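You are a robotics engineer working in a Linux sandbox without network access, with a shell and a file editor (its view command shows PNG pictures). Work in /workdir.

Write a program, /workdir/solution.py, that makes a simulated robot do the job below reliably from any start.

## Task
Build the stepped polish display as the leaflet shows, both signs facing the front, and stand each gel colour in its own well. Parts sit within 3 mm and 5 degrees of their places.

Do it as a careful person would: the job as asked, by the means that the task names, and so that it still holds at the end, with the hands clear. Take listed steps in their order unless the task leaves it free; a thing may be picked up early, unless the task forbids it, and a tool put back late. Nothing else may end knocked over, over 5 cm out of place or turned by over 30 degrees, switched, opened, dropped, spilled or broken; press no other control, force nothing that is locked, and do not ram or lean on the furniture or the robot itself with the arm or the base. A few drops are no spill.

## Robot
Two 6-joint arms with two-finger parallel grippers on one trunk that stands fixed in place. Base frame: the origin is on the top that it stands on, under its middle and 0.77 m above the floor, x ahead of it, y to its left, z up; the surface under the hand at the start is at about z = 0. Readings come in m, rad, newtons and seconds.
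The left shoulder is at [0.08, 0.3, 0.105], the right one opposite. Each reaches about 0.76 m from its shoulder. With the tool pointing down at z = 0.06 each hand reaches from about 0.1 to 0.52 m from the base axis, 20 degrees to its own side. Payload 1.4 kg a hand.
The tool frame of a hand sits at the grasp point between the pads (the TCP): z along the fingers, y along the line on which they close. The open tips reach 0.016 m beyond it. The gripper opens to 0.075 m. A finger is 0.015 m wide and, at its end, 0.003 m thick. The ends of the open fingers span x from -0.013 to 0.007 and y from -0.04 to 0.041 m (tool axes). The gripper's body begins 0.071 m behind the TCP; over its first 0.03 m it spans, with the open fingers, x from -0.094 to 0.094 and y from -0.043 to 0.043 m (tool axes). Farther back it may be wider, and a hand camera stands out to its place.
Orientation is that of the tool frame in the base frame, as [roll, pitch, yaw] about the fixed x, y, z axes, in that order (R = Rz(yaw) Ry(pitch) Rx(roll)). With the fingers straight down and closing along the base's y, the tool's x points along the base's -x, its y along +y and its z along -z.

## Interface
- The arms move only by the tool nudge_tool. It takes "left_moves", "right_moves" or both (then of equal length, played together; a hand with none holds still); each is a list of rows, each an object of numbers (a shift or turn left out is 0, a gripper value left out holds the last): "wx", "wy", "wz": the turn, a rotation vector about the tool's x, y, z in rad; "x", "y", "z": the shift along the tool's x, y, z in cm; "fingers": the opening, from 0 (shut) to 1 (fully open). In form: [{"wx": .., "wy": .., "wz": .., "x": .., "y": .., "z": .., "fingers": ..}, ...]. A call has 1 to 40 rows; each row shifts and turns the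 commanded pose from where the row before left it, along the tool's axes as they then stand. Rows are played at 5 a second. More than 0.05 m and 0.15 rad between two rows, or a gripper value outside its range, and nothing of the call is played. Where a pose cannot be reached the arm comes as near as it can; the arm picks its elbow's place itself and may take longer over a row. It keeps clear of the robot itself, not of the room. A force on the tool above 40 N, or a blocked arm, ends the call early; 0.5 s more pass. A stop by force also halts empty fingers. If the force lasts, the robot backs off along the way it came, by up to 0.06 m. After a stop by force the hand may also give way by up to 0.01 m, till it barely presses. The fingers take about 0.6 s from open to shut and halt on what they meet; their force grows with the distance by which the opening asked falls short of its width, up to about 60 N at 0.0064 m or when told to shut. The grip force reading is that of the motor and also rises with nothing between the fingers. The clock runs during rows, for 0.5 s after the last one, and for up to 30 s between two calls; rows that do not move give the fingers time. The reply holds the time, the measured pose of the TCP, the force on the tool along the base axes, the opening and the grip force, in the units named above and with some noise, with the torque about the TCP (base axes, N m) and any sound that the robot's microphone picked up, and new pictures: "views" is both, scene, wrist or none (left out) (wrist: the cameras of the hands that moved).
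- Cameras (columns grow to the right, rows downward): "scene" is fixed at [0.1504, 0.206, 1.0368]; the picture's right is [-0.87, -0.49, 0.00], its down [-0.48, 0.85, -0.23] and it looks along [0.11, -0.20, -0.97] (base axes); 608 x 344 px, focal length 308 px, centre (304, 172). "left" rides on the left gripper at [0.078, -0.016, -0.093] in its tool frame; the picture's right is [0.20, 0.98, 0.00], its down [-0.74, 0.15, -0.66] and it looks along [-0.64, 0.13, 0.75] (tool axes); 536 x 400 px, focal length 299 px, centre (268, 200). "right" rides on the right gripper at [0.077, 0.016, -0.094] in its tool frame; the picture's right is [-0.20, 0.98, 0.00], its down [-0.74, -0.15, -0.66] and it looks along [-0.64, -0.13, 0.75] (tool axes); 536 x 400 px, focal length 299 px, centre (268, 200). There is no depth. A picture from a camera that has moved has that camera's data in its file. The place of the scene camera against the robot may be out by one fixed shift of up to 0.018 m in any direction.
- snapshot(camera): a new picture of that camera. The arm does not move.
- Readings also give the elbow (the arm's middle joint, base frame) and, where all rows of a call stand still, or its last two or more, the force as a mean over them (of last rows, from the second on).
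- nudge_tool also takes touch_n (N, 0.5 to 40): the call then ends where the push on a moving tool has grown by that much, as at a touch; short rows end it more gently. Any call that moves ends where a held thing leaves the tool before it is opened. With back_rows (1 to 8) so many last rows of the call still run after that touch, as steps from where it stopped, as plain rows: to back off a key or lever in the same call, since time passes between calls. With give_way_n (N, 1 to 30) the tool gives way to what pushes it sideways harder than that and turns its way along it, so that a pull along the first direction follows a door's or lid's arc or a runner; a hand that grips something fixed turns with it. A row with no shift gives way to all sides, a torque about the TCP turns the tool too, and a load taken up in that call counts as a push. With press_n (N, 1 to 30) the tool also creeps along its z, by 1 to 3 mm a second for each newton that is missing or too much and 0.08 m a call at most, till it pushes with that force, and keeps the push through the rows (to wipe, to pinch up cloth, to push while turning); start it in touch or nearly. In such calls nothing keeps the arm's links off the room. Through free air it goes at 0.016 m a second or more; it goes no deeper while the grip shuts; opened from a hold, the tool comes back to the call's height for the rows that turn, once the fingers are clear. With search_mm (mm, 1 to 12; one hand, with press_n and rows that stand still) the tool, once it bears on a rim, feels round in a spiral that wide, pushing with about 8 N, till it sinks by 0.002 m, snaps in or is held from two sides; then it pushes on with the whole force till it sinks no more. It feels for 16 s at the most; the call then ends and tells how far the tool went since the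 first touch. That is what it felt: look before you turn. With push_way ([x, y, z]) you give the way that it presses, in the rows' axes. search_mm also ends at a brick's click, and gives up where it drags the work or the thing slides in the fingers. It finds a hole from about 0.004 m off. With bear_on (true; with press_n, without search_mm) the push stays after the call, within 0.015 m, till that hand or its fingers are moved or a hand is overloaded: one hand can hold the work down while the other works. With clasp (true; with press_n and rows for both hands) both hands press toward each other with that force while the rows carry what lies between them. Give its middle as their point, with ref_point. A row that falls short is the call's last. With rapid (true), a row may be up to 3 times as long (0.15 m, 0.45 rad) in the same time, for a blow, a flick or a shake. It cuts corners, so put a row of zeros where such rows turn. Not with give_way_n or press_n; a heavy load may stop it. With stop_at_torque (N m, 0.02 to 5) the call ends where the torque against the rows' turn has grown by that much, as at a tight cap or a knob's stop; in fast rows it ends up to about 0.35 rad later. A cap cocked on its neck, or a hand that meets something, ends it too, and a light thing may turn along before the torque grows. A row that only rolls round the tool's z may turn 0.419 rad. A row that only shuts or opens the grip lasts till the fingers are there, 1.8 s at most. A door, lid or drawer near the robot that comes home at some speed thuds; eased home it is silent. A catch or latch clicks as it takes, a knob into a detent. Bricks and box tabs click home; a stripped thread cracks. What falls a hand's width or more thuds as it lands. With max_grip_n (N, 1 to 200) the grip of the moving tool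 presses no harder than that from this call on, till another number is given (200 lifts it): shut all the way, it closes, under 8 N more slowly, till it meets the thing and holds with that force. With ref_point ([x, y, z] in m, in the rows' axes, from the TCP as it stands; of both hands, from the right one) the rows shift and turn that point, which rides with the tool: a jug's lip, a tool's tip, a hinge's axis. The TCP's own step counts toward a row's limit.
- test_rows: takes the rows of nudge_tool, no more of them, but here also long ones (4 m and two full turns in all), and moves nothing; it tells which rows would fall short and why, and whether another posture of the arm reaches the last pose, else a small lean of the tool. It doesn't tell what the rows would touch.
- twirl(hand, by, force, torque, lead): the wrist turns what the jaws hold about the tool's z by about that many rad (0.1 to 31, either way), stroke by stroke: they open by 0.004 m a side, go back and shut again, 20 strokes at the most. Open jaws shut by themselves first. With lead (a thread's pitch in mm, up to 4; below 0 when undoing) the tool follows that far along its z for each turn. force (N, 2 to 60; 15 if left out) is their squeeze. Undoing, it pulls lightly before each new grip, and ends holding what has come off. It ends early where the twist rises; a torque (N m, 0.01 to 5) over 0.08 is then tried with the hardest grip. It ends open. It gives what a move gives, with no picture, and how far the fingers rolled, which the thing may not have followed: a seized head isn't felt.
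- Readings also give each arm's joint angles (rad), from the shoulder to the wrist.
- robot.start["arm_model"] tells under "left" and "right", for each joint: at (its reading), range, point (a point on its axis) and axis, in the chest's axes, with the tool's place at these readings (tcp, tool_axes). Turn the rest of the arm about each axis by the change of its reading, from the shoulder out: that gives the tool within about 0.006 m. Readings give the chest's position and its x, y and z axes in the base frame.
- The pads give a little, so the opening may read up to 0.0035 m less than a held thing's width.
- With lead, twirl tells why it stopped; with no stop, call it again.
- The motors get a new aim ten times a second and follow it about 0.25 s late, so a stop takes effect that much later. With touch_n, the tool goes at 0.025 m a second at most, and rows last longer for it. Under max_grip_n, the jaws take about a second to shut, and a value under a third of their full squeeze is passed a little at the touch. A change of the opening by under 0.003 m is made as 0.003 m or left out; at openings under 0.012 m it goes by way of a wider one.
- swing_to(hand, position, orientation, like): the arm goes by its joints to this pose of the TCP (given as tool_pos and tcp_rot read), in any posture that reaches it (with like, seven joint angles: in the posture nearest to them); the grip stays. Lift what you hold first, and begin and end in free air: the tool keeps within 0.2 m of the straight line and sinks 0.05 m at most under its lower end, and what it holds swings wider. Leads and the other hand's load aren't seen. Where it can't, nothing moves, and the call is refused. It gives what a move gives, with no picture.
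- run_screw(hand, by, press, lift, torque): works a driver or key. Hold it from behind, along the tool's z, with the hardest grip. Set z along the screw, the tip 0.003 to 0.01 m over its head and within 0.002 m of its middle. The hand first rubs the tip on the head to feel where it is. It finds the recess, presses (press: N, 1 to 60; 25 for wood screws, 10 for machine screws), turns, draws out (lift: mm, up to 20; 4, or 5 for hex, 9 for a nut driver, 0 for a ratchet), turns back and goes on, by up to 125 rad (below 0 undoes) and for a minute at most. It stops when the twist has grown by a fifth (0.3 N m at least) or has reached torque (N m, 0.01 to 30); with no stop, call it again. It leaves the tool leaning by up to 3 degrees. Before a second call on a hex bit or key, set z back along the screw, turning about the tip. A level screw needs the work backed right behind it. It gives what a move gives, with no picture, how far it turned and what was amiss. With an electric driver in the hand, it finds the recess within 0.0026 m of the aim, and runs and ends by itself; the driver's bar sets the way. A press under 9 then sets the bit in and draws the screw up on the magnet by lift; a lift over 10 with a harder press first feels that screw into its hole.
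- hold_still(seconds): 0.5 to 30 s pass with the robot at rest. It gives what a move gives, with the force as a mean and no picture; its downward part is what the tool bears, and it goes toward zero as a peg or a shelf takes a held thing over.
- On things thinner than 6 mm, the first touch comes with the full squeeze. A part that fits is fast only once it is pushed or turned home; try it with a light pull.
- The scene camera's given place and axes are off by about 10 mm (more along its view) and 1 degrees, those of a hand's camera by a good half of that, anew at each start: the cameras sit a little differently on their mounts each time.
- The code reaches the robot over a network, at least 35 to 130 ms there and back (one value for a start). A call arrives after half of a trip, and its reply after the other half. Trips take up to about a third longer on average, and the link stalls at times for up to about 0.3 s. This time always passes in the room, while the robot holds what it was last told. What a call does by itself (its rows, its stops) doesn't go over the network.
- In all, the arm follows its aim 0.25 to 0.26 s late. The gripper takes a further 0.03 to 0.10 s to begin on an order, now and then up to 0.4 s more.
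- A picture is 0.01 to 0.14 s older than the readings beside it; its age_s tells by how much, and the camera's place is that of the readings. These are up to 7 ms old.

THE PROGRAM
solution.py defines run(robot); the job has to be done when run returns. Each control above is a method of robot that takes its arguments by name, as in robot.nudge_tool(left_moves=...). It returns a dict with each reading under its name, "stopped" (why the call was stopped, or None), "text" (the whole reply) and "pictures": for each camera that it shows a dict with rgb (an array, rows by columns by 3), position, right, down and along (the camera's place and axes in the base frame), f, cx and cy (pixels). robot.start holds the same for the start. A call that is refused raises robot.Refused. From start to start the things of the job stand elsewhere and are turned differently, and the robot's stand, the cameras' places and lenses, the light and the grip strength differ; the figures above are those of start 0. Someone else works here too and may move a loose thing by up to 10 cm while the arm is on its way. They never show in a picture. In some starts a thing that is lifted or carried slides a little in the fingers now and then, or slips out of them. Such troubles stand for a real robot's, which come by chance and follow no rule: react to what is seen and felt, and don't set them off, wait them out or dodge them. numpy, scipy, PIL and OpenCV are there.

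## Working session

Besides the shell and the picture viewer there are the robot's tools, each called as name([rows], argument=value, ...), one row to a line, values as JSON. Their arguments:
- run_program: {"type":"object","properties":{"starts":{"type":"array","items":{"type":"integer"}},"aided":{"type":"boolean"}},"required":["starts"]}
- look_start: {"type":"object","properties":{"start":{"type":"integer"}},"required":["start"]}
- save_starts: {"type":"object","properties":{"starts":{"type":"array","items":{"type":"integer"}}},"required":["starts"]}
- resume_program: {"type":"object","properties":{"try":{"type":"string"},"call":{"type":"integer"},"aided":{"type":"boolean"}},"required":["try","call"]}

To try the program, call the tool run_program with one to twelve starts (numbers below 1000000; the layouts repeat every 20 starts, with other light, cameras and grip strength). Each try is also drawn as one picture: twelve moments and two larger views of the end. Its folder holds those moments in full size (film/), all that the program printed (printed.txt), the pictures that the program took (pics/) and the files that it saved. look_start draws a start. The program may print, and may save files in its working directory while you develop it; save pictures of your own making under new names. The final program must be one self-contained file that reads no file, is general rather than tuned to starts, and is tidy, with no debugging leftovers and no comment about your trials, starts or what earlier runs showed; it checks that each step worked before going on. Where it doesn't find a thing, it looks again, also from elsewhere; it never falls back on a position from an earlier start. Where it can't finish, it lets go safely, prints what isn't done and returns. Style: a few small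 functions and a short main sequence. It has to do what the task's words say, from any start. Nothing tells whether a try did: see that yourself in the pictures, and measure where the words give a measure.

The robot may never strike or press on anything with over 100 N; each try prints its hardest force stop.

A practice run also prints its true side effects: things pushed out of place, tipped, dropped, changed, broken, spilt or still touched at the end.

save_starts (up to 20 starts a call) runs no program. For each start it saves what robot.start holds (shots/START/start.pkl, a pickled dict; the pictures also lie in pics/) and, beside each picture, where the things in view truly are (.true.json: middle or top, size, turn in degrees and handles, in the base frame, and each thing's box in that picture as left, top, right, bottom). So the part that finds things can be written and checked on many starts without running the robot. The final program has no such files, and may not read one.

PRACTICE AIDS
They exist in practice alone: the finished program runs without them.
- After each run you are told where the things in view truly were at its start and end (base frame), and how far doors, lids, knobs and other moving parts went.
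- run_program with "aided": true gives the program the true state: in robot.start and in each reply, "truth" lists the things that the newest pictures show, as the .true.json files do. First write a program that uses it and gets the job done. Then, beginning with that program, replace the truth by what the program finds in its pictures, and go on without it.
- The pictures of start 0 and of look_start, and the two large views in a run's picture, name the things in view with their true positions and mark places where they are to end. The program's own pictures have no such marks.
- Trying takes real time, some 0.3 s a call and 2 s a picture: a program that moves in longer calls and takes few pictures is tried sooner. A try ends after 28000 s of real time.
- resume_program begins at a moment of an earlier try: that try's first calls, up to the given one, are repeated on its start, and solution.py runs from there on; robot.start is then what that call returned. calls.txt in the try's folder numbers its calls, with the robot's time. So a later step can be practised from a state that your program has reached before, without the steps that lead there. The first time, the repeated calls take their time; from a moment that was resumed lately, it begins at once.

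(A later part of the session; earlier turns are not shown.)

View /workdir/v/m.png

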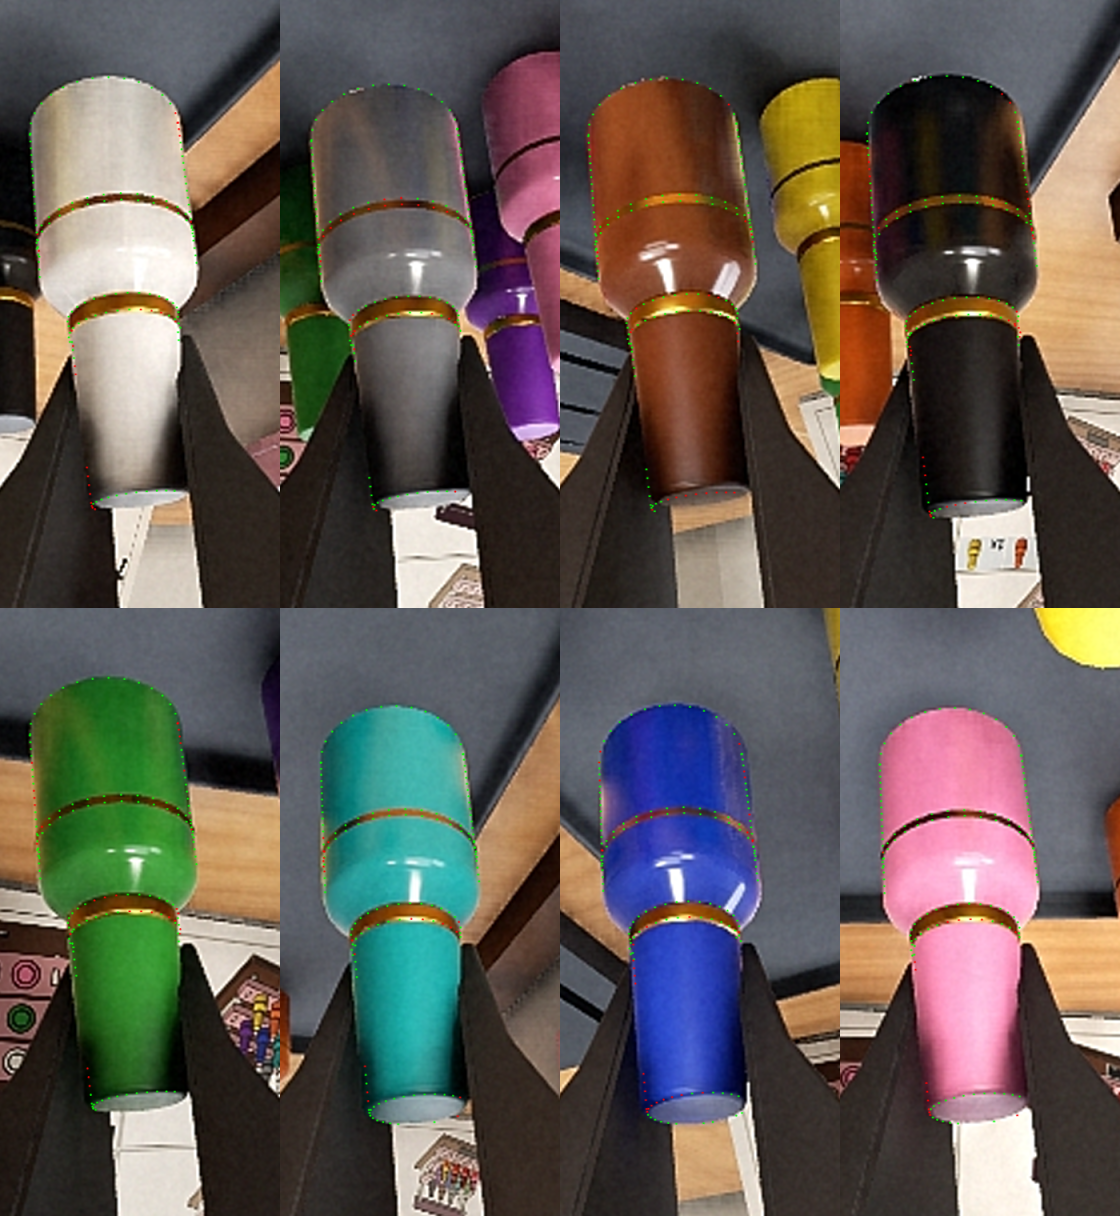

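```bash
cd /workdir; wc -l src/*.py; cat build.sh dbg.py empty.py; cat src/a_geom.py src/b_shapes.py src/c_vision.py
```

```text
   92 src/a_geom.py
  162 src/b_shapes.py
  253 src/c_vision.py
  214 src/d_arm.py
   61 src/e_calib.py
  102 src/f_way.py
  123 src/g_find.py
  199 src/h_hand.py
  112 src/i_base.py
   89 src/j_job.py
 1407 total
#!/bin/bash
cat src/*.py dbg.py $1 > solution.py
cat >> solution.py <<'F'

_run=run
def run(robot):
    import traceback
    try: _run(robot)
    except BaseException as e: LOG('CRASH',traceback.format_exc()[-900:]);print('CRASH',str(e)[:100])
F
python3 -c "exec(open('solution.py').read())"

import pickle,os,json,glob
np.set_printoptions(precision=2,suppress=True,linewidth=200,legacy='1.25')
def P(T): return '(%.1f %.1f %.1f y%.1f t%.1f)'%(*T[:3,3],heading(T),tilt(T))
_n=[0]
def _overlay(shot,things,s=1.5):
    im=cv2.resize(shot.rgb.astype(np.uint8),None,fx=s,fy=s,interpolation=cv2.INTER_CUBIC).copy()
    for t in things:
        r=shot.edges(t)
        if not len(r):continue
        px,n=shot.trace(t.pose,r);m=shot.match(t.pose,r,2);ok=(m[2]>.1)&(abs(((m[0]-px)*n).sum(1))<.9)
        for u,o in zip(px,ok): cv2.circle(im,tuple(int(v) for v in np.round(((u+.5)*s-.5)*16)),10,(0,255,0) if o else (255,0,0),-1,cv2.LINE_AA,4)
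    return im
def LOG(*a,shots=(),things=()):
    tag=''
    if shots:
        _n[0]+=1;tag='#%d'%_n[0]
        cv2.imwrite('o%03d.jpg'%_n[0],np.hstack([_overlay(s,things) for s in shots])[...,::-1],[cv2.IMWRITE_JPEG_QUALITY,92])
    with open('log.txt','a') as f: print(tag,*[round(x,2) if isinstance(x,float) else x for x in a],file=f)
def truths(robot_start_no):
    d={(t['name'],tuple(t['centre'])):t for f in glob.glob(f'/workdir/shots/{robot_start_no%20}/pics/*.true.json') for t in json.load(open(f))['things']}
    return [(t['name'],at(1000*t['centre'][0],1000*t['centre'][1],1000*t['foot_top_z'][0],t['yaw'])) for t in d.values()]
def which(base):
    return min(range(20),key=lambda s:norm(offset(dict(truths(s))['display base'],base)/spread(1,1)))
PECKS=[];CHOSE={}
def NAME(t): return t.colour or [n for n in ('PANEL','SHELF','HEADER','PRICE','BOTTLE','BASE') if globals()[n] is t.shape][0]
"""Builds the stepped polish display and fills it with the twelve gel colours.

Lengths are in mm and poses are 4 x 4 matrices. Every part is known by its edges,
which are fitted to the pictures of the hand cameras: one hand works while the
other watches, and each part is lined up with its place before it is lowered.
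"""
import contextlib
import dataclasses
import functools
import itertools

import cv2
import numpy as np
from numpy.linalg import inv, norm
from scipy.optimize import least_squares, linear_sum_assignment
from scipy.spatial import ConvexHull
from scipy.spatial.transform import Rotation

DEG = np.pi / 180


class Failed(Exception):
    """A step did not work out."""


# ---------------------------------------------------------------- geometry

def rot(vector):
    return cv2.Rodrigues(np.asarray(vector, float))[0]


def pose(position, rotation=np.eye(3)):
    T = np.eye(4)
    T[:3, :3], T[:3, 3] = rotation, position
    return T


def at(x=0, y=0, z=0, yaw=0):
    return pose([x, y, z], rot([0, 0, yaw * DEG]))


def up(height):
    return pose([0, 0, height])


def tool(x, y, z, yaw=0, lean=0):
    """A hand whose camera faces along yaw, its fingers leaning that way from straight down."""
    return at(x, y, z, yaw) @ pose([0, 0, 0], rot([0, -lean * DEG, 0]) @ np.diag([-1., 1, -1]))


def apply(T, points):
    return np.asarray(points) @ T[:3, :3].T + T[:3, 3]


def moved(T, twist):
    return T @ pose(twist[:3], rot(twist[3:]))


def offset(A, B):
    """The twist that moves A to B, in A's axes."""
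    D = inv(A) @ B
    return np.r_[D[:3, 3], Rotation.from_matrix(D[:3, :3]).as_rotvec()]


def heading(T):
    return np.arctan2(T[1, 0], T[0, 0]) / DEG


def tilt(T):
    return np.arccos(np.clip(T[2, 2], -1, 1)) / DEG


def wrap(angle):
    return (angle + 180) % 360 - 180


def level(T):
    return at(*T[:3, 3], heading(T))


def grid(*axes):
    return np.stack(np.meshgrid(*axes, indexing="ij"), -1).reshape(-1, len(axes)).astype(float)


def span(reach, step):
    return np.arange(-(reach // step), reach // step + 1) * step


def spread(shift, turn):
    """Standard deviations of a pose, from mm and degrees."""
    return np.r_[np.broadcast_to(shift, 3), np.broadcast_to(turn, 3) * DEG]


# ---------------------------------------------------------------- the parts' shapes

def loop(corners, hole=False):
    """Edges (start, end, dark) round the corners; a hole, anticlockwise, is dark inside."""
    return [(a, b, hole) for a, b in zip(corners, np.roll(corners, -1, 0))]


def rectangle(x, y, width, depth, z):
    return np.array([(x + i * width / 2, y + j * depth / 2, z)
                     for i, j in ((-1, -1), (1, -1), (1, 1), (-1, 1))])


def circle(x, radius, z, count=32):
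    angles = np.arange(count) * 2 * np.pi / count
    return np.c_[x + radius * np.cos(angles), radius * np.sin(angles), np.full(count, z)]


def prism(a, b):
    return loop(a) + loop(b) + [(p, q, False) for p, q in zip(a, b)]


def sample(edges, step):
    """Rows of point, direction and dark flag along the edges."""
    rows = [np.zeros((0, 7))]
    for a, b, dark in edges:
        a, b = np.array(a, float), np.array(b, float)
        length = norm(b - a)
        count = max(1, round(length / step))
        points = a + np.outer((np.arange(count) + .5) / count, b - a)
        rows.append(np.c_[points, np.tile(np.r_[(b - a) / length, dark], (count, 1))])
    return np.vstack(rows)


class Shape:
    """Edges to look for, convex solids that hide and collide, and spots that pass a test of colour."""

    def __init__(self, edges, solids, step=3., looks=(), sunk=-np.inf):
        self.edges, self.looks = sample(edges, step), dict(looks)
        self.sunk = sunk  # below this height the edges are inside a rack
        self.corners = np.vstack(solids)
        struts = [(a, b, False) for solid in solids if len(solid) < 12 for a, b in itertools.combinations(solid, 2)]
        cloud = np.vstack([self.corners, sample(struts, 7)[:, :3]])
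        self.cloud = cloud[np.unique(cloud // 5, axis=0, return_index=True)[1].tolist() + list(range(len(self.corners)))]
        self.solids = [np.unique(ConvexHull(s).equations.round(5), axis=0) for s in solids]

    def outline(self, eye):
        return self.edges

    def hides(self, points, eye, margin):
        hidden = np.zeros(len(points), bool)
        for planes in self.solids:
            here = points @ planes[:, :3].T + planes[:, 3] - margin
            there = planes[:, :3] @ eye + planes[:, 3] - margin
            cut = here / np.where(here == there, 1e-9, here - there)
            enter = np.where(here > 0, np.where(there > 0, 2, cut), 0).max(1)
            leave = np.where((here <= 0) & (there > 0), cut, 1).min(1)
            hidden |= enter < leave
        return hidden

    def distance(self, points, far=20):
        points = points[((points > self.corners.min(0) - far) & (points < self.corners.max(0) + far)).all(1)]
        return min((points @ p[:, :3].T + p[:, 3]).max(1).min(initial=far) for p in self.solids)


class Turned(Shape):
    """A shape of round sections, each a list of (radius, height); its outline depends on the eye."""

    def __init__(self, sections, rims):
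        self.sections = sections
        super().__init__([edge for rim in rims for edge in loop(circle(0, *rim))],
                         [np.vstack([circle(0, *ring, 24) for ring in section]) for section in sections])

    def outline(self, eye):
        flanks = []
        for section, side in itertools.product(self.sections, (-1, 1)):
            angle = np.arctan2(eye[1], eye[0]) + side * np.arccos(min(section[0][0] / norm(eye[:2]), 1))
            flanks.append([(r * np.cos(angle), r * np.sin(angle), z) for r, z in section[:2]] + [False])
        return np.vstack([self.edges, sample(flanks, 1.5)])


def is_brown(r, g, b):
    return (r > 1.08 * g) & (r > 1.12 * b) & (g < 135)


def is_pink(r, g, b):
    return (r > .98 * g) & (b > .88 * g) & (r > 100)


def is_white(r, g, b):
    return (r < 1.3 * b) & (g > 90)


def is_black(r, g, b):
    return (g < 55) & (r < 1.5 * g + 6)


def is_plum(r, g, b):
    return (g < 55) & (r > 1.4 * g + 3)


def is_lettered(r, g, b):
    ground = cv2.morphologyEx(g, cv2.MORPH_OPEN, np.ones((9, 9)))
    return cv2.dilate(np.uint8((ground < 55) & (g > 1.4 * ground + 15)), np.ones((3, 3))) > 0


def board(width, depth, holes, looks):
    foot, top = rectangle(0, 0, width, depth, 0), rectangle(0, 0, width, depth, 16)
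    rims = [edge for hole in holes for edge in loop(hole, True)]
    return Shape(prism(foot, top) + rims, [np.vstack([foot, top])], 3, looks)


def sign(half, looks):
    """A card of 4 mm from one half of its outline."""
    profile = half + [(-x, z) for x, z in half[::-1]]
    faces = [np.array([(x, y, z) for x, z in profile]) for y in (-2, 2)]
    return Shape(loop(faces[0]) + loop(faces[1]), [grid((-half[0][0], half[0][0]), (-2, 2), (0, half[-1][1]))], 2.5, looks, RACK)


def side_panel():
    profile, blocks = [(-80, 0)], [(58, 80, 0, 145), (58, 66.5, 0, 165), (71.5, 80, 0, 165)]
    for y, z in STEPS:
        profile += [(y - 23, z), (y - 8, z), (y - 8, z + 16), (y + 8, z + 16), (y + 8, z), (y + 23, z)]
        blocks += [(y - 23, 80, 0, z), (y - 8, y + 8, 0, z + 16)]
    profile += [(58, 165), (66.5, 165), (66.5, 145), (71.5, 145), (71.5, 165), (80, 165), (80, 0)]
    faces = [np.array([(x, y, z) for y, z in profile]) for x in (-3, 3)]
    spots = [(0, y, z + h) for y, z in STEPS for h in (-4, 8)] + [(0, 69, z) for z in (30, 70, 110)]
    return Shape(prism(*faces), [grid((-3, 3), b[:2], b[2:]) for b in blocks], 2.5, {is_white: np.array(spots)}, RACK)


def finger(side):
    tip, back, heel = (5.5, -.4, 16), (-6, -.4, 16), (-48, 2, -30)
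    flank = [(5.5, 2.9, 16), (5.7, 7.45, -10.5), (5.8, 23.7, -50)]
    edges = [(tip, back), (back, heel), (tip, (5.8, 3.3, -55)), flank[:2], flank[1:]]
    waist = [flank[1], (5.7, 1, -10.5), (-30, 1, -10.5), (-30, 6, -10.5)]
    solids = [[tip, back, flank[0], (-6, 2.9, 16)] + waist,
              waist + [flank[2], (5.8, 3, -50), heel, (-48, 14, -30), (-48, 3, -50), (-48, 24, -50)],
              [heel, (-48, 14, -30), *grid([-94], (3, 26), (-46, -62)), *grid([9], (3, 26), (-50, -62))]]
    mirror = np.array([1, side, 1])
    return Shape([(a * mirror, b * mirror, False) for a, b in edges], [s * mirror for s in solids], 1.5)


RACK = 13
STEPS = ((-57, 20), (-11, 45), (35, 70))  # middle and height of a side panel's steps
WELLS = (-63, -21, 21, 63)
COLOURS = dict(white=(215, 210, 205), grey=(88, 88, 90), brown=(90, 46, 24), black=(32, 25, 20),
               green=(37, 95, 28), teal=(40, 165, 168), blue=(40, 52, 146), purple=(80, 27, 105),
               pink=(192, 108, 136), red=(180, 30, 33), orange=(184, 80, 14), yellow=(210, 188, 35))
BASE = board(240, 200, [rectangle(-95, 8, 7, 161, 16), rectangle(95, 8, 7, 161, 16), rectangle(0, -87, 81, 5, 16)],
             {is_brown: grid((-110, -60, 0, 60, 110), (-70, 0, 90), [16])})
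SHELF = board(220, 42, [rectangle(x, 0, 7, 17, 16) for x in (-95, 95)] + [circle(x, 15.05, 16) for x in WELLS],
              {is_pink: grid((-104, -84, -42, 0, 42, 84, 104), (-14, 14), [16])})
HEADER = sign([(110, 0), (110, 42), (107.7, 47.7), (102, 50)],
              {is_plum: grid((-100, -80, -60, 60, 80, 100), [0], (20, 40)), is_lettered: grid(span(40, 8), [0], [25])})
PRICE = sign([(40, 0), (40, 36)],
             {is_black: grid((-36, 36), [0], (14, 22, 32)), is_lettered: grid(span(25, 5), [0], [23])})
PANEL = side_panel()
BOTTLE = Turned([[(14, 0), (14, 31), (12.5, 36), (9.5, 39)], [(9.3, 42), (8.2, 72)]], [(14, 0), (8.2, 72)])
FINGERS = finger(-1), finger(1)
WRIST = Shape([], [grid((-94, 10), (-44, 44), (-84, -55)), grid((-94, -14), (-30, 30), (-195, -84))])
CAMERA = Shape([], [grid((-13, 13), (-13, 13), (-26, 0))])
SHOULDER = Shape([], [np.vstack([circle(0, *ring, 16) for ring in ((66, 0), (66, 130), (40, 170))])])

# ---------------------------------------------------------------- seeing

class Body:
    """A pose on a parent (or in the room), how unsure it is, and a shape if it has one."""

    def __init__(self, local, doubt=np.zeros(6), shape=None, parent=None):
        self.local, self.doubt, self.shape, self.parent = local, doubt, shape, parent
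        self.support = self.seen = self.merit = 0
        self.home = self.colour = None  # its place on the parent once it is seated, and the colour of a gel

    @property
    def pose(self):
        return self.parent.pose @ self.local if self.parent else self.local

    def chain(self):
        return [self] + (self.parent.chain() if self.parent else [])

    def attach(self, parent, doubt, home=None):
        self.local = inv(parent.pose) @ self.pose if parent else self.pose
        self.parent, self.doubt, self.home = parent, doubt, home


class Shot:
    """A picture, the camera that took it and the bodies that may block the view."""

    def __init__(self, picture, camera, blockers):
        self.rgb, self.camera, self.blockers = picture["rgb"], camera, blockers
        self.focal, self.centre = picture["f"], np.array([picture["cx"], picture["cy"]]) - .5
        self.size = np.array(self.rgb.shape[1::-1])
        self.image = cv2.GaussianBlur(self.rgb.astype(np.float32), (0, 0), .7)
        self.maps = {}

    def project(self, points):
        local = apply(inv(self.camera.pose), points)
        return local[..., :2] / np.maximum(local[..., 2:], 1) * self.focal + self.centre

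    def in_view(self, points, own=None, skip=None):
        pixels, eye = self.project(points), self.camera.pose[:3, 3]
        free = ((pixels > 4) & (pixels < self.size - 5)).all(1)
        for body in {*self.blockers, own} - {None, skip}:
            back = inv(body.pose)
            margin = -.15 if body is own else 1.2
            free[free] = ~body.shape.hides(apply(back, points[free]), apply(back, eye), margin)
        return free

    def edges(self, thing):
        rows = thing.shape.outline(apply(inv(thing.pose), self.camera.pose[:3, 3]))
        points = apply(thing.pose, rows[:, :3])
        return rows[self.in_view(points, thing) & (points[:, 2] > thing.shape.sunk)]

    def trace(self, T, rows):
        """Where edge samples fall in the picture, and their normals there."""
        pixels = self.project(apply(T, rows[:, :3]))
        along = self.project(apply(T, rows[:, :3] + .1 * rows[:, 3:6])) - pixels
        return pixels, along[:, ::-1] * [-1, 1] / (norm(along, axis=1, keepdims=True) + 1e-9)

    def match(self, T, rows, window):
        """The likeliest real edge across each sample: pixel, normal, weight and bright side."""
        pixels, normals = self.trace(T, rows)
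        steps = span(window + 1.5, .5)
        profile = 0
        for aside in (-1.2, 0, 1.2):
            line = pixels + aside * normals[:, ::-1] * [-1, 1]
            spots = (line[:, None] + steps[:, None] * normals[:, None]).astype(np.float32)
            profile += cv2.remap(self.image, spots, None, cv2.INTER_CUBIC, None, cv2.BORDER_REPLICATE) / 3
        change, steps = profile[:, 2:] - profile[:, :-2], steps[2:-2]
        slope, rise = norm(change, axis=2), np.sign(change.sum(2))[:, 1:-1]
        before, peak, after = slope[:, :-2], slope[:, 1:-1], slope[:, 2:]
        strength = peak / np.sqrt(profile[:, 2:-2].mean(2).clip(0) / 100 + .15)
        strength *= (peak > before) & (peak >= after) & (rise * rows[:, 6:] >= 0)
        best = np.arange(len(rows)), (np.sqrt(strength) * np.exp(-(steps / window) ** 2)).argmax(1)
        shift = steps[best[1]] + (.25 * (before - after) / np.minimum(before - 2 * peak + after, -1e-6))[best]
        weight = np.clip((strength[best] - 3) / 10, 0, 1)
        return pixels + np.where(weight > 0, shift, 0)[:, None] * normals, normals, weight, rise[best]

    def edge_maps(self, slack):
        """For eight directions, how much of an edge there is within slack pixels."""
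        if slack not in self.maps:
            dx, dy = (cv2.Sobel(np.sqrt(self.image + 10), -1, i, 1 - i) / 8 for i in (1, 0))
            maps = []
            for angle in np.arange(8) * np.pi / 8:
                across = norm(dx * np.cos(angle) + dy * np.sin(angle), axis=2)
                along = norm(dy * np.cos(angle) - dx * np.sin(angle), axis=2)
                edge = np.clip((across - 1.5 * along) / .5, 0, 1).astype(np.float32)
                edge = cv2.dilate(edge, np.ones((2 * slack - 1,) * 2))
                maps.append(cv2.GaussianBlur(edge, (0, 0), .5 * slack + .3))
            self.maps[slack] = np.array(maps)
        return self.maps[slack]

    def clean_maps(self, slack):
        """The edge maps, marked down where the picture is busy with edges of all directions."""
        if -slack not in self.maps:
            maps = self.edge_maps(slack)
            self.maps[-slack] = maps - .7 * np.roll(maps, 4, 0)
        return self.maps[-slack]

    def index(self, points):
        pixels = np.rint(self.project(points)).astype(int).clip(0, self.size - 1)
        return pixels[..., 1], pixels[..., 0]

    def ways(self, T, rows):
        """Which of the eight edge maps each edge sample belongs to."""
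        normals = self.trace(T, rows)[1]
        return np.rint(np.arctan2(normals[:, 1], normals[:, 0]) * 8 / np.pi).astype(int) % 8

    def coloured(self, test):
        if test not in self.maps:
            self.maps[test] = test(*self.image.transpose(2, 0, 1))
        return self.maps[test]

    def free(self):
        """For every fourth pixel, whether it looks past the hand."""
        rows, columns = np.arange(0, self.size[1], 4), np.arange(0, self.size[0], 4)
        rays = (grid(rows, columns)[:, ::-1] - self.centre) / self.focal
        return self.in_view(apply(self.camera.pose, 170 * np.c_[rays, np.ones(len(rays))])).reshape(len(rows), -1)

    def gather(self, maps, points, *layers):
        """For each set of points, the sum of the maps' values there and how many of them are in view."""
        v, u = self.index(points)
        shown = self.free[v // 4, u // 4]
        return np.array([(maps[(*layers, v, u)] * shown).sum(1), shown.sum(1)])

    def score(self, thing, shifts, slack):
        """The edge evidence for the thing at each of these shifts in the room."""
        rows = self.edges(thing)
        rows = rows[::len(rows) // 150 + 1]
        v, u = self.index(apply(thing.pose, rows[:, :3]) + shifts[:, None])
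        return self.edge_maps(slack)[self.ways(thing.pose, rows), v, u].sum(1)


def snap(shots, body, things, shifts, slack=1):
    """Shift the body, along its own axes, to where the things' edges agree best with the pictures."""
    total = -1e-3 * norm(shifts, axis=1)
    for shot, thing in itertools.product(shots, things):
        sense = (body in thing.chain()) - (body in shot.camera.chain())
        if sense:
            total += shot.score(thing, sense * shifts @ body.pose[:3, :3].T, slack)
    body.local = body.local @ pose(shifts[total.argmax()])


def edge_equations(shot, thing, rows, found, bodies):
    """The edge samples' misses in pixels, and their derivatives by each body's twist."""
    points, camera = apply(thing.pose, rows[:, :3]), shot.camera.pose
    local, (pixels, normals) = apply(inv(camera), points), found[:2]
    pull = np.c_[normals, -(normals * local[:, :2]).sum(1) / local[:, 2]] * shot.focal / local[:, 2:]
    pull = pull @ camera[:3, :3].T
    columns = []
    for body in bodies:
        sense = (body in thing.chain()) - (body in shot.camera.chain())
        T = body.pose
        columns.append(sense * body.doubt * np.c_[pull @ T[:3, :3], np.cross(points - T[:3, 3], pull) @ T[:3, :3]])
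    return ((pixels - shot.project(points)) * normals).sum(1), np.hstack(columns)


def unsure(shots, things):
    chains = [body for end in things + [shot.camera for shot in shots] for body in end.chain()]
    return [body for body in dict.fromkeys(chains) if body.doubt.any()]


def restore(saved):
    for body, local in saved.items():
        body.local = local


def fit(shots, things, windows=(4, 3, 2, 2)):
    """Move all unsure bodies until the things' edges lie on those in the pictures."""
    bodies = unsure(shots, things)
    starts, count = [body.local if body.home is None else body.home for body in bodies], 6 * len(bodies)
    twists = [offset(start, body.local) / np.where(body.doubt, body.doubt, 1) for start, body in zip(starts, bodies)]
    state = np.r_[np.ravel(twists), np.zeros(len(shots))]  # the last tell how far each picture's bright sides swell
    pairs = [(k, shot, thing, shot.edges(thing)) for k, shot in enumerate(shots) for thing in things]
    pairs = [pair for pair in pairs if len(pair[3])]
    hits = {thing: [] for thing in things}
    for window in windows:
        matches = [shot.match(thing.pose, rows, window) for _, shot, thing, rows in pairs]
        for _ in range(3):
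            normal, gradient = np.eye(len(state)), -state
            hits = {thing: [] for thing in things}
            for (k, shot, thing, rows), found in zip(pairs, matches):
                miss, jacobian = edge_equations(shot, thing, rows, found, bodies)
                swell = np.outer(-.15 * found[3], np.arange(len(shots)) == k)
                jacobian, miss = np.c_[jacobian, swell], miss - swell @ state[count:]
                weight = 2.5 / window * found[2] / (1 + (5 * miss / window) ** 2)
                normal = normal + jacobian.T * weight @ jacobian
                gradient = gradient + jacobian.T * weight @ miss
                hits[thing] += list((found[2] > .1) & (abs(miss) < .8))
            state = state + np.linalg.solve(normal, gradient)
            for k, (body, start) in enumerate(zip(bodies, starts)):
                body.local = moved(start, state[6 * k:6 * k + 6] * body.doubt)
    for thing, hit in hits.items():
        thing.seen, thing.support = len(hit), sum(hit) / max(len(hit), 20)


def likeness(shots, shape, places, yaw, slack):
    """How much of the shape's colour and outline the pictures show, at each of these places."""
    turn, score = at(yaw=yaw), np.zeros(len(places))
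    likely = np.ones(len(places), bool)
    for test, spots in shape.looks.items():
        points = apply(turn, spots) + places[likely, None]
        hits, shown = np.sum([shot.gather(shot.coloured(test), points) for shot in shots], 0)
        likely[likely] = hits > .5 * np.maximum(shown, .4 * len(spots) * len(shots) ** .5)
    tiles = places[:, :2] // 70 @ [1, 100]
    for tile in np.unique(tiles[likely]):
        kept, found = likely & (tiles == tile), []
        T = at(*places[kept].mean(0), yaw)
        for shot in shots:
            eye = apply(inv(T), shot.camera.pose[:3, 3])
            rows = shape.outline(eye)
            rows = rows[::len(rows) // 200 + 1]
            rows = rows[~shape.hides(rows[:, :3], eye, -.15)]
            points = apply(turn, rows[:, :3]) + places[kept, None]
            found.append(shot.gather(shot.clean_maps(slack), points, shot.ways(T, rows)) / len(rows))
        hits, shown = np.sum(found, 0)
        score[kept] = hits / (.7 * shown + .3 * len(shots) ** .5)
    return score


def search(shots, shape, places, yaws, doubt, slack, count):
    """Upright bodies of this shape that the pictures may show among these places, the best first."""
    scores, found = np.array([likeness(shots, shape, places, yaw, slack) for yaw in yaws if count]), []
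    start = {body: body.local for body in unsure(shots, [])}
    while len(found) < count and scores.max() > .15:
        i, j = np.unravel_index(scores.argmax(), scores.shape)
        found.append(Body(at(*places[j], yaws[i]), doubt, shape))
        fit(shots, found[-1:], (3 * slack, 2 * slack, slack, 3, 2))
        restore(start)
        found[-1].merit = scores.max() ** .5 * found[-1].support
        scores[np.ix_(abs(wrap(yaws - yaws[i])) < 12, norm(places - places[j], axis=1) < 14)] = 0
    return sorted(found, key=lambda thing: -thing.merit)


def hone(shots, thing, reach, tries=3, good=.92):
    """Fit one thing that may be off by reach, from several beginnings; gives the share of edges found."""
    bodies, dice = unsure(shots, [thing]), np.random.default_rng(0)
    mover = next(body for body in thing.chain() if body.doubt.any())
    start = {body: body.local for body in bodies}
    best = -1, 0, start
    shifts = grid(*[span(d, max(1, reach / 8)) for d in np.minimum(reach, 3 * mover.doubt[:3])])
    for attempt in range(tries + 1):
        restore(start)
        mover.local = moved(mover.local, dice.normal(size=6) * mover.doubt * [0, 0, 0, .6, .6, .6] * (attempt > 1))
        if attempt:
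            snap(shots, mover, [thing], shifts, 2 + (reach > 12))
        fit(shots, [thing], (4, 3, 2, 2) if attempt < 2 else (10, 6, 4, 3, 2, 2))
        if thing.support > best[0] + .02:
            best = thing.support, thing.seen, {body: body.local for body in bodies}
        if best[0] > good:
            break
    thing.support, thing.seen = best[:2]
    restore(best[2])
    return thing.support
```

```bash
cd /workdir; cat src/d_arm.py src/e_calib.py src/f_way.py
```

```text
# ---------------------------------------------------------------- moving

def tool_reading(reply, name):
    rotation = Rotation.from_euler("xyz", reply[name + "_tcp_rot"]).as_matrix()
    return pose(1000 * np.array(reply[name + "_tool_pos"]), rotation)


def frame(position, axes):
    return pose(1000 * np.array(position), Rotation.from_matrix(np.transpose(axes)).as_matrix())


def camera_reading(picture):
    return frame(picture["position"], [picture["right"], picture["down"], picture["along"]])


class Arm(Body):
    """An arm; as a body it is the true pose of its tool, as far as that is known."""

    def __init__(self, robot, name):
        super().__init__(np.eye(4))
        self.robot, self.name, self.side = robot, name, 1 if name == "left" else -1
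        start, joints = robot.start, [0, 1, 3, 4, 5, 6]
        model, chest = start["arm_model"][name], np.array([0, 0, .105])
        self.rest, self.limits = np.array(model["at"])[joints], np.array(model["range"])[joints]
        self.pivots, self.axes = 1000 * (np.array(model["point"])[joints] + chest), np.array(model["axis"])[joints]
        self.rest_pose = frame(model["tcp"] + chest, model["tool_axes"])
        self.command = tool_reading(start, name)
        self.mount = inv(self.command) @ camera_reading(start["pictures"][name])
        self.camera = Body(self.mount, parent=self)
        self.fingers = [Body(np.eye(4), shape=shape, parent=self) for shape in FINGERS]
        self.gripper = self.fingers + [Body(np.eye(4), shape=WRIST, parent=self),
                                       Body(np.eye(4), shape=CAMERA, parent=self.camera)]
        self.middle = self.solve(tool(340, 300 * self.side, 70))[0]
        self.angles, self.lead, self.expected = self.rest, np.zeros(6), self.local
        self.load = self.grasped = None
        self.adopt(np.zeros(18))
        self.read(start)

    def adopt(self, errors):
        """Take on errors of the joints, the stand and the flange, given in their usual spreads."""
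        self.errors, self.bias = errors, errors[:6] * [.8, .4, .5, 2.2, 1.7, 2.8] * DEG
        self.flange = moved(np.eye(4), errors[6:12] * spread((.6, .6, 1.5), (.25, .15, .1)))
        tip = rot((errors[12:15] * [.35, .4, .05] - [0, .45, 0]) * DEG)
        drift = self.forward(self.middle)[0][:3, 3] - tip @ self.forward(self.middle + self.bias)[0][:3, 3]
        self.stand = pose(drift + errors[15:] * [1.6, 1.4, 1], tip)

    def truly(self, angles):
        return self.stand @ self.forward(angles + self.bias)[0] @ self.flange

    def motors(self, T):
        """The motor angles that bring the tool truly to T, and how far they keep from their limits."""
        angles, solved = self.solve(inv(self.stand) @ T @ inv(self.flange))
        angles = angles - self.bias
        return angles, (np.c_[angles, -angles] - self.limits * [1, -1]).min() if solved else -1

    def forward(self, angles):
        T, pivots, axes = np.eye(4), [], []
        for pivot, axis, angle in zip(self.pivots, self.axes, angles - self.rest):
            pivots.append(apply(T, pivot))
            axes.append(T[:3, :3] @ axis)
            turn = rot(axis * angle)
            T = T @ pose(pivot - turn @ pivot, turn)
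        T = T @ self.rest_pose
        return T, np.c_[np.cross(axes, T[:3, 3] - pivots) / 200, axes].T, pivots

    def bearing(self, T):
        x, y = T[:2, 3] - self.pivots[0, :2]
        return np.arctan2(y, x) / DEG

    def solve(self, T):
        """The joint angles for a tool pose, and whether there are any."""
        angles = self.rest + [self.bearing(T) * DEG * self.axes[0, 2], 0, 0, 0, 0, 0]
        angles[5] += heading(inv(self.forward(angles)[0]) @ T) * DEG * self.axes[5] @ self.rest_pose[:3, 2]
        for _ in range(40):
            now, jacobian, _ = self.forward(angles)
            miss = (offset(now, T).reshape(2, 3) @ now[:3, :3].T / [[200], [1]]).ravel()
            if abs(miss).max() < 1e-5:
                return angles, True
            step = np.linalg.solve(jacobian.T @ jacobian + 1e-4 * np.eye(6), jacobian.T @ miss)
            angles = angles + step * min(1, .4 / abs(step).max())
        return angles, False

    def locate(self, reading):
        """Take a new reading, keeping the correction that the last pictures gave."""
        correction = self.local @ inv(self.expected)
        self.reading, self.angles = reading, self.solve(reading)[0]
        self.expected = self.truly(self.angles)
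        self.local = correction @ self.expected

    def read(self, reply):
        self.locate(tool_reading(reply, self.name))
        self.width = 1000 * reply[self.name + "_width"]
        self.force = np.array(reply[self.name + "_contact_force"])
        for body, side in zip(self.fingers, (-1, 1)):
            body.local = at(y=side * self.width / 2)

    def aim(self, T):
        """The command that should bring the tool truly to T."""
        return self.forward(self.motors(self.expected @ inv(self.local) @ T)[0] + self.lead)[0]

    def learn(self, gain=.6):
        """Lead the joints by more of what they trail their command."""
        lag = self.solve(self.command)[0] - self.angles
        self.lead = np.clip(self.lead + gain * (lag - self.lead), -.09, .09)

    def rows(self, commands):
        twists = [offset(a, b) for a, b in zip([self.command] + commands, commands)]
        return [dict(zip(("x", "y", "z", "wx", "wy", "wz"), map(float, t / [10, 10, 10, 1, 1, 1]))) for t in twists]

    def play(self, commands, opening=None):
        for first in range(0, len(commands), 40):
            rows = self.rows(commands[first:first + 40])
            if opening is not None:
                rows[0]["fingers"] = min(opening / 75, 1)
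            reply = self.robot.nudge_tool(**{self.name + "_moves": rows})
            self.read(reply)
            self.command = commands[first:first + 40][-1]
            trouble = reply["stopped"] or reply.get(self.name + " hand out of reach, approached as far as the arm can")
            if trouble:
                LOG('TROUBLE', self.name, trouble[:200], P(self.reading), P(self.command))
                self.resume()
                raise Failed(f"the {self.name} arm did not get there: {trouble}")

    def resume(self):
        """Make the place where the arm stopped its commanded pose."""
        self.command, self.lead = self.reading, np.zeros(6)
        with contextlib.suppress(self.robot.Refused):
            self.read(self.robot.swing_to(hand=self.name, position=(self.reading[:3, 3] / 1000).tolist(),
                                          orientation=Rotation.from_matrix(self.reading[:3, :3]).as_euler("xyz").tolist()))

    def line(self, start, end, pace):
        """Evenly spaced commands along a straight line, pace mm apart at most."""
        twist = offset(start, end)
        count = int(max(norm(twist[:3]) / pace, norm(twist[3:]) / min(.12, pace / 150))) + 1
        return [moved(start, twist * k / count) for k in range(1, count + 1)]

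    def arc(self, *stops):
        """Tool poses that turn all joints evenly from one set of angles to the next, easing in and out."""
        path = []
        for a, b in zip(stops, stops[1:]):
            for count in itertools.count(max(2, int(abs(b - a).max() / .2))):
                shares = np.linspace(0, 1, count + 1)
                angles = a + np.outer(shares - .1 * np.sin(2 * np.pi * shares), b - a)
                poses = [self.forward(q)[0] for q in angles]
                twists = np.array([offset(p, q) for p, q in zip(poses, poses[1:])])
                if norm(twists[:, :3], axis=1).max() < 40 and norm(twists[:, 3:], axis=1).max() < .145:
                    break
            path += poses[1:]
        return path

    def way(self, goals):
        return self.arc(self.solve(self.command)[0], *[self.motors(goal)[0] for goal in goals])

    def can_reach(self, goals):
        """Whether the robot itself finds these poses in reach, one after the other."""
        commands = self.way(goals[:1])[2::3] + [self.forward(self.motors(goal)[0])[0] for goal in goals]
        text = self.robot.test_rows(**{self.name + "_moves": self.rows(commands)})["text"]
        LOG('TEST', text[:300], P(commands[-1])) if text != 'every row is in reach' else 0
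        return "every row is in reach" in text.lower()

    def cloud(self, opening):
        """Points all over the hand, in the tool's axes."""
        return np.vstack([FINGERS[0].cloud - [0, opening / 2, 0], FINGERS[1].cloud + [0, opening / 2, 0],
                          WRIST.cloud, apply(self.camera.local, CAMERA.cloud)])

    def travel(self, *goals, opening=None):
        """Swing through free air by way of these poses."""
        self.local, self.lead, path = self.expected, np.zeros(6), self.way(goals)
        self.play(path + path[-1:], opening)

    def slide(self, goal, pace=10, opening=None):
        self.play(self.line(self.command, self.aim(goal), pace), opening)

    def settle(self, goal, tolerance=.5, tries=4, pace=6):
        """Work against the joints' friction until the tool is at the goal."""
        for _ in range(tries):
            miss = offset(goal, self.local).reshape(2, 3) @ goal[:3, :3].T * [[1, 1, .4], [80, 80, 80]]
            if norm(miss) < tolerance:
                break
            self.slide(goal, pace)
            self.learn()

    def relax(self):
        """Stop pressing on whatever the hand touches."""
        self.lead = np.zeros(6)
        self.play(self.line(self.command, self.reading, 5))

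    def grip(self, opening):
        self.play([self.command] * 3, opening)

    def recall(self, picture, blockers=()):
        """Take the pose that the arm had for this picture."""
        self.locate(camera_reading(picture) @ inv(self.mount))
        return Shot(picture, self.camera, self.gripper[:3] + list(blockers))

    def still(self, picture):
        """A shot that stays where it was taken when the arm moves on."""
        self.recall(picture)
        hand = Body(self.pose, self.doubt)
        return Shot(picture, Body(self.camera.local, parent=hand),
                    [Body(body.local, shape=body.shape, parent=hand) for body in self.gripper[:3]])

    def picture(self):
        """A picture taken at rest."""
        for _ in range(3):
            picture, before = self.robot.snapshot(camera=self.name)["pictures"][self.name], self.reading
            self.locate(camera_reading(picture) @ inv(self.mount))
            if norm(offset(before, self.reading)[:3]) < .4:
                break
        return picture

    def shot(self, blockers=()):
        return self.recall(self.picture(), blockers)


# ---------------------------------------------------------------- getting to know the arms

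def calibrate_camera(arm, pictures):
    """Find where the camera sits on the hand, from the open fingers that all its pictures share."""
    mean = dict(pictures[0], rgb=np.mean([picture["rgb"] for picture in pictures], axis=0))
    shot = Shot(mean, arm.camera, [])
    snap([shot], arm.camera, arm.fingers, grid(*[span(21, 1.5)] * 3), 2)
    arm.camera.doubt = spread(5, .35)
    fit([shot], arm.fingers, (6, 4, 3, 2, 2))
    arm.camera.doubt = np.zeros(6)
    if min(body.support for body in arm.fingers) < .5:
        raise Failed(f"the {arm.name} camera does not show its fingers")


def calibrate_joints(sightings):
    """Fit the arms' errors to sightings (arm, angles, base seen from the tool); gives the base's pose."""
    arms = list(dict.fromkeys(arm for arm, _, _ in sightings))

    def soften(misses):
        return (misses / (1 + (misses ** 2).mean(-1, keepdims=True) / 6) ** .4).ravel()

    def cost(x):
        own, bases = x.reshape(len(arms), 21), {}
        for arm, values in zip(arms, own):
            arm.adopt(values[3:])
            bases[arm] = at(*values[:2], 0, values[2])
        misses = [offset(bases[arm], arm.truly(angles) @ seen) for arm, angles, seen in sightings]
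        return np.r_[soften(misses / spread(.7, .17)), soften(2 * (own[0, :3] - own[-1, :3]) * [1, 1, 3]),
                     own[:, 3:].ravel()]

    guesses = [arm.truly(angles) @ seen for arm, angles, seen in sightings]
    guess = min(guesses, key=lambda T: sum(min(norm(offset(T, U) / spread(3, 1)), 30) for U in guesses))
    x = np.ravel([np.r_[guess[:2, 3], heading(guess), arm.errors] for arm in arms])
    x = least_squares(cost, x, max_nfev=25).x
    cost(x)
    return at(*x[-21:-19], 0, x[-19])


def calibrate(views):
    """Find the base in these views (arm, picture) and the arms' errors with it; None unless the views agree."""
    sightings, base = {}, None
    for anywhere in (True, False, False):
        for k, (arm, picture) in enumerate(views):
            if k not in sightings:
                shot = arm.recall(picture)
                for thing in find_base(shot)[:1] if anywhere or base is None else [Body(base, spread(15, 3), BASE)]:
                    if hone([shot], thing, 15, 1 if anywhere else 5) > .92 and thing.seen > 300:
                        sightings[k] = arm, arm.angles, inv(arm.pose) @ thing.pose
        if sightings:
            base = calibrate_joints(list(sightings.values()))
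    misses = [norm(offset(base, arm.truly(angles) @ seen)[:3]) for arm, angles, seen in sightings.values()]
    seen_by = [arm for arm, _, _ in sightings.values()]
    LOG('calibration', np.array(misses))
    return base if min(seen_by.count(arm) for arm, _ in views) > 2 and max(misses) < 6 else None


def find_base(shot, doubt=spread(25, 5)):
    places = grid(np.arange(130, 460, 6), span(160, 6), [0])
    return search([shot], BASE, places, np.arange(-180, 180, 4.), doubt, 5, 6)


# ---------------------------------------------------------------- finding a way

class Cell:
    """The arms and all that is known of the things on the table."""

    def __init__(self, robot):
        self.left, self.right = self.arms = Arm(robot, "left"), Arm(robot, "right")
        self.base, self.lane, self.loose, self.built = None, None, [], {}

    @property
    def things(self):
        return [thing for thing in [self.base, *self.built.values(), *self.loose] if thing]

    def other(self, arm):
        return self.right if arm is self.left else self.left

    def without(self, *bodies):
        return [thing for thing in self.things if thing not in bodies]

    def shot(self, arm):
        return arm.shot(self.things + self.other(arm).gripper)


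def clearances(cloud, poses, things):
    """How near these points of a hand come to the table, the robot and the things at each pose, up to 20 mm."""
    things = things + [Body(at(80, y), shape=SHOULDER) for y in (-300, 300)]
    placed = [(inv(thing.pose), thing.shape, apply(thing.pose, thing.shape.corners)) for thing in things]
    boxes = np.array([(corners.min(0) - 20, corners.max(0) + 20) for _, _, corners in placed])
    for T in poses:
        points = apply(T, cloud)
        near = ((boxes[:, 0] < points.max(0)) & (boxes[:, 1] > points.min(0))).all(1)
        yield min([20, points[:, 2].min()] + [shape.distance(apply(back, points))
                                              for back, shape, _ in itertools.compress(placed, near)])


def rate(arm, poses, opening, obstacles):
    """How awkward these poses are for the arm: infinite if out of reach or too near to something."""
    slack = min(arm.motors(T)[1] for T in poses)
    room = min(clearances(arm.cloud(opening), poses, obstacles)) if slack > .04 else 0
    return -min(slack / .2, 1) - 2 * min(room / 10, 1) if room > 1.5 else np.inf


def choose(options):
    """The plan of the cheapest option (cost, arm, poses, plan) that the robot finds in reach."""
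    for cost, arm, poses, plan in sorted(options, key=lambda option: option[0])[:12]:
        if cost < np.inf and arm.can_reach(poses):
            LOG('chose', arm.name, cost, P(poses[-1]))
            return plan


def raised(arm, T, rise, back):
    """The pose higher and nearer to the arm's foot, leaning as much more as its reach needs."""
    T = pose(up(rise)[:3, 3] + back * (arm.pivots[0] - T[:3, 3]) * [1, 1, 0]) @ T
    for lean in (0, 10, 20, 30):
        leaning = moved(T, [0, 0, 0, 0, -lean * DEG, 0])
        if arm.motors(leaning)[1] > .04:
            break
    return leaning


def go(cell, arm, goal, opening=None):
    """Swing to the goal by the shortest of several ways that keeps the hand and its load clear."""
    cloud = arm.cloud(max(arm.width, opening or 0))
    if arm.load:
        cloud = np.vstack([cloud, apply(inv(arm.pose) @ arm.load.pose, arm.load.shape.cloud)])
    obstacles, ends = cell.without(arm.load), (arm.expected, goal)
    rooms, best, way = list(clearances(cloud, ends, obstacles)), -7, None
    detours = [(0, 0), (30, 0), (60, 0), (100, 0), (30, .25), (70, .25), (120, .25), (150, 0), (60, .45), (150, .4)]
    for pair in sorted(itertools.product(detours, repeat=2), key=lambda pair: np.sum(np.multiply(pair, [1, 300]))):
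        stops = [raised(arm, T, *detour) for T, detour in zip(ends, pair) if detour[0]] + [goal]
        solved = [arm.motors(T) for T in stops]
        if min(slack for _, slack in solved) <= 0:
            continue
        angles, margin = [arm.angles] + [q for q, _ in solved], np.inf
        poses = [arm.truly(q) for a, b in zip(angles, angles[1:])
                 for q in np.linspace(a, b, int(50 * abs(b - a).max()) + 2)]
        for T, room in zip(poses, clearances(cloud, poses, obstacles)):
            wanted = min(15, *[r - 1 + .15 * norm((T - end)[:3, 3]) for r, end in zip(rooms, ends)])
            margin = min(margin, room - wanted if room > min(3, min(rooms) - 1) else -np.inf)
            if margin <= best:
                break
        if margin > best:
            best, way = margin, stops
        if best >= 0:
            break
    LOG('go', arm.name, P(ends[0]), P(goal), best, np.round(rooms)) if best < 0 else 0
    if way is None:
        raise Failed(f"no free way for the {arm.name} hand")
    arm.travel(*way, opening=opening)


def mirrored(arm, x, y, z, yaw, lean):
    """A pose of the left hand, or its mirror image for the right one."""
    return tool(x, arm.side * y, z, -arm.side * yaw, lean)


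def park(cell, arm):
    place = mirrored(arm, 230, 300, 200, 10, 22)
    if norm(offset(arm.pose, place) / spread(25, 8)) > 1:
        go(cell, arm, place)
```

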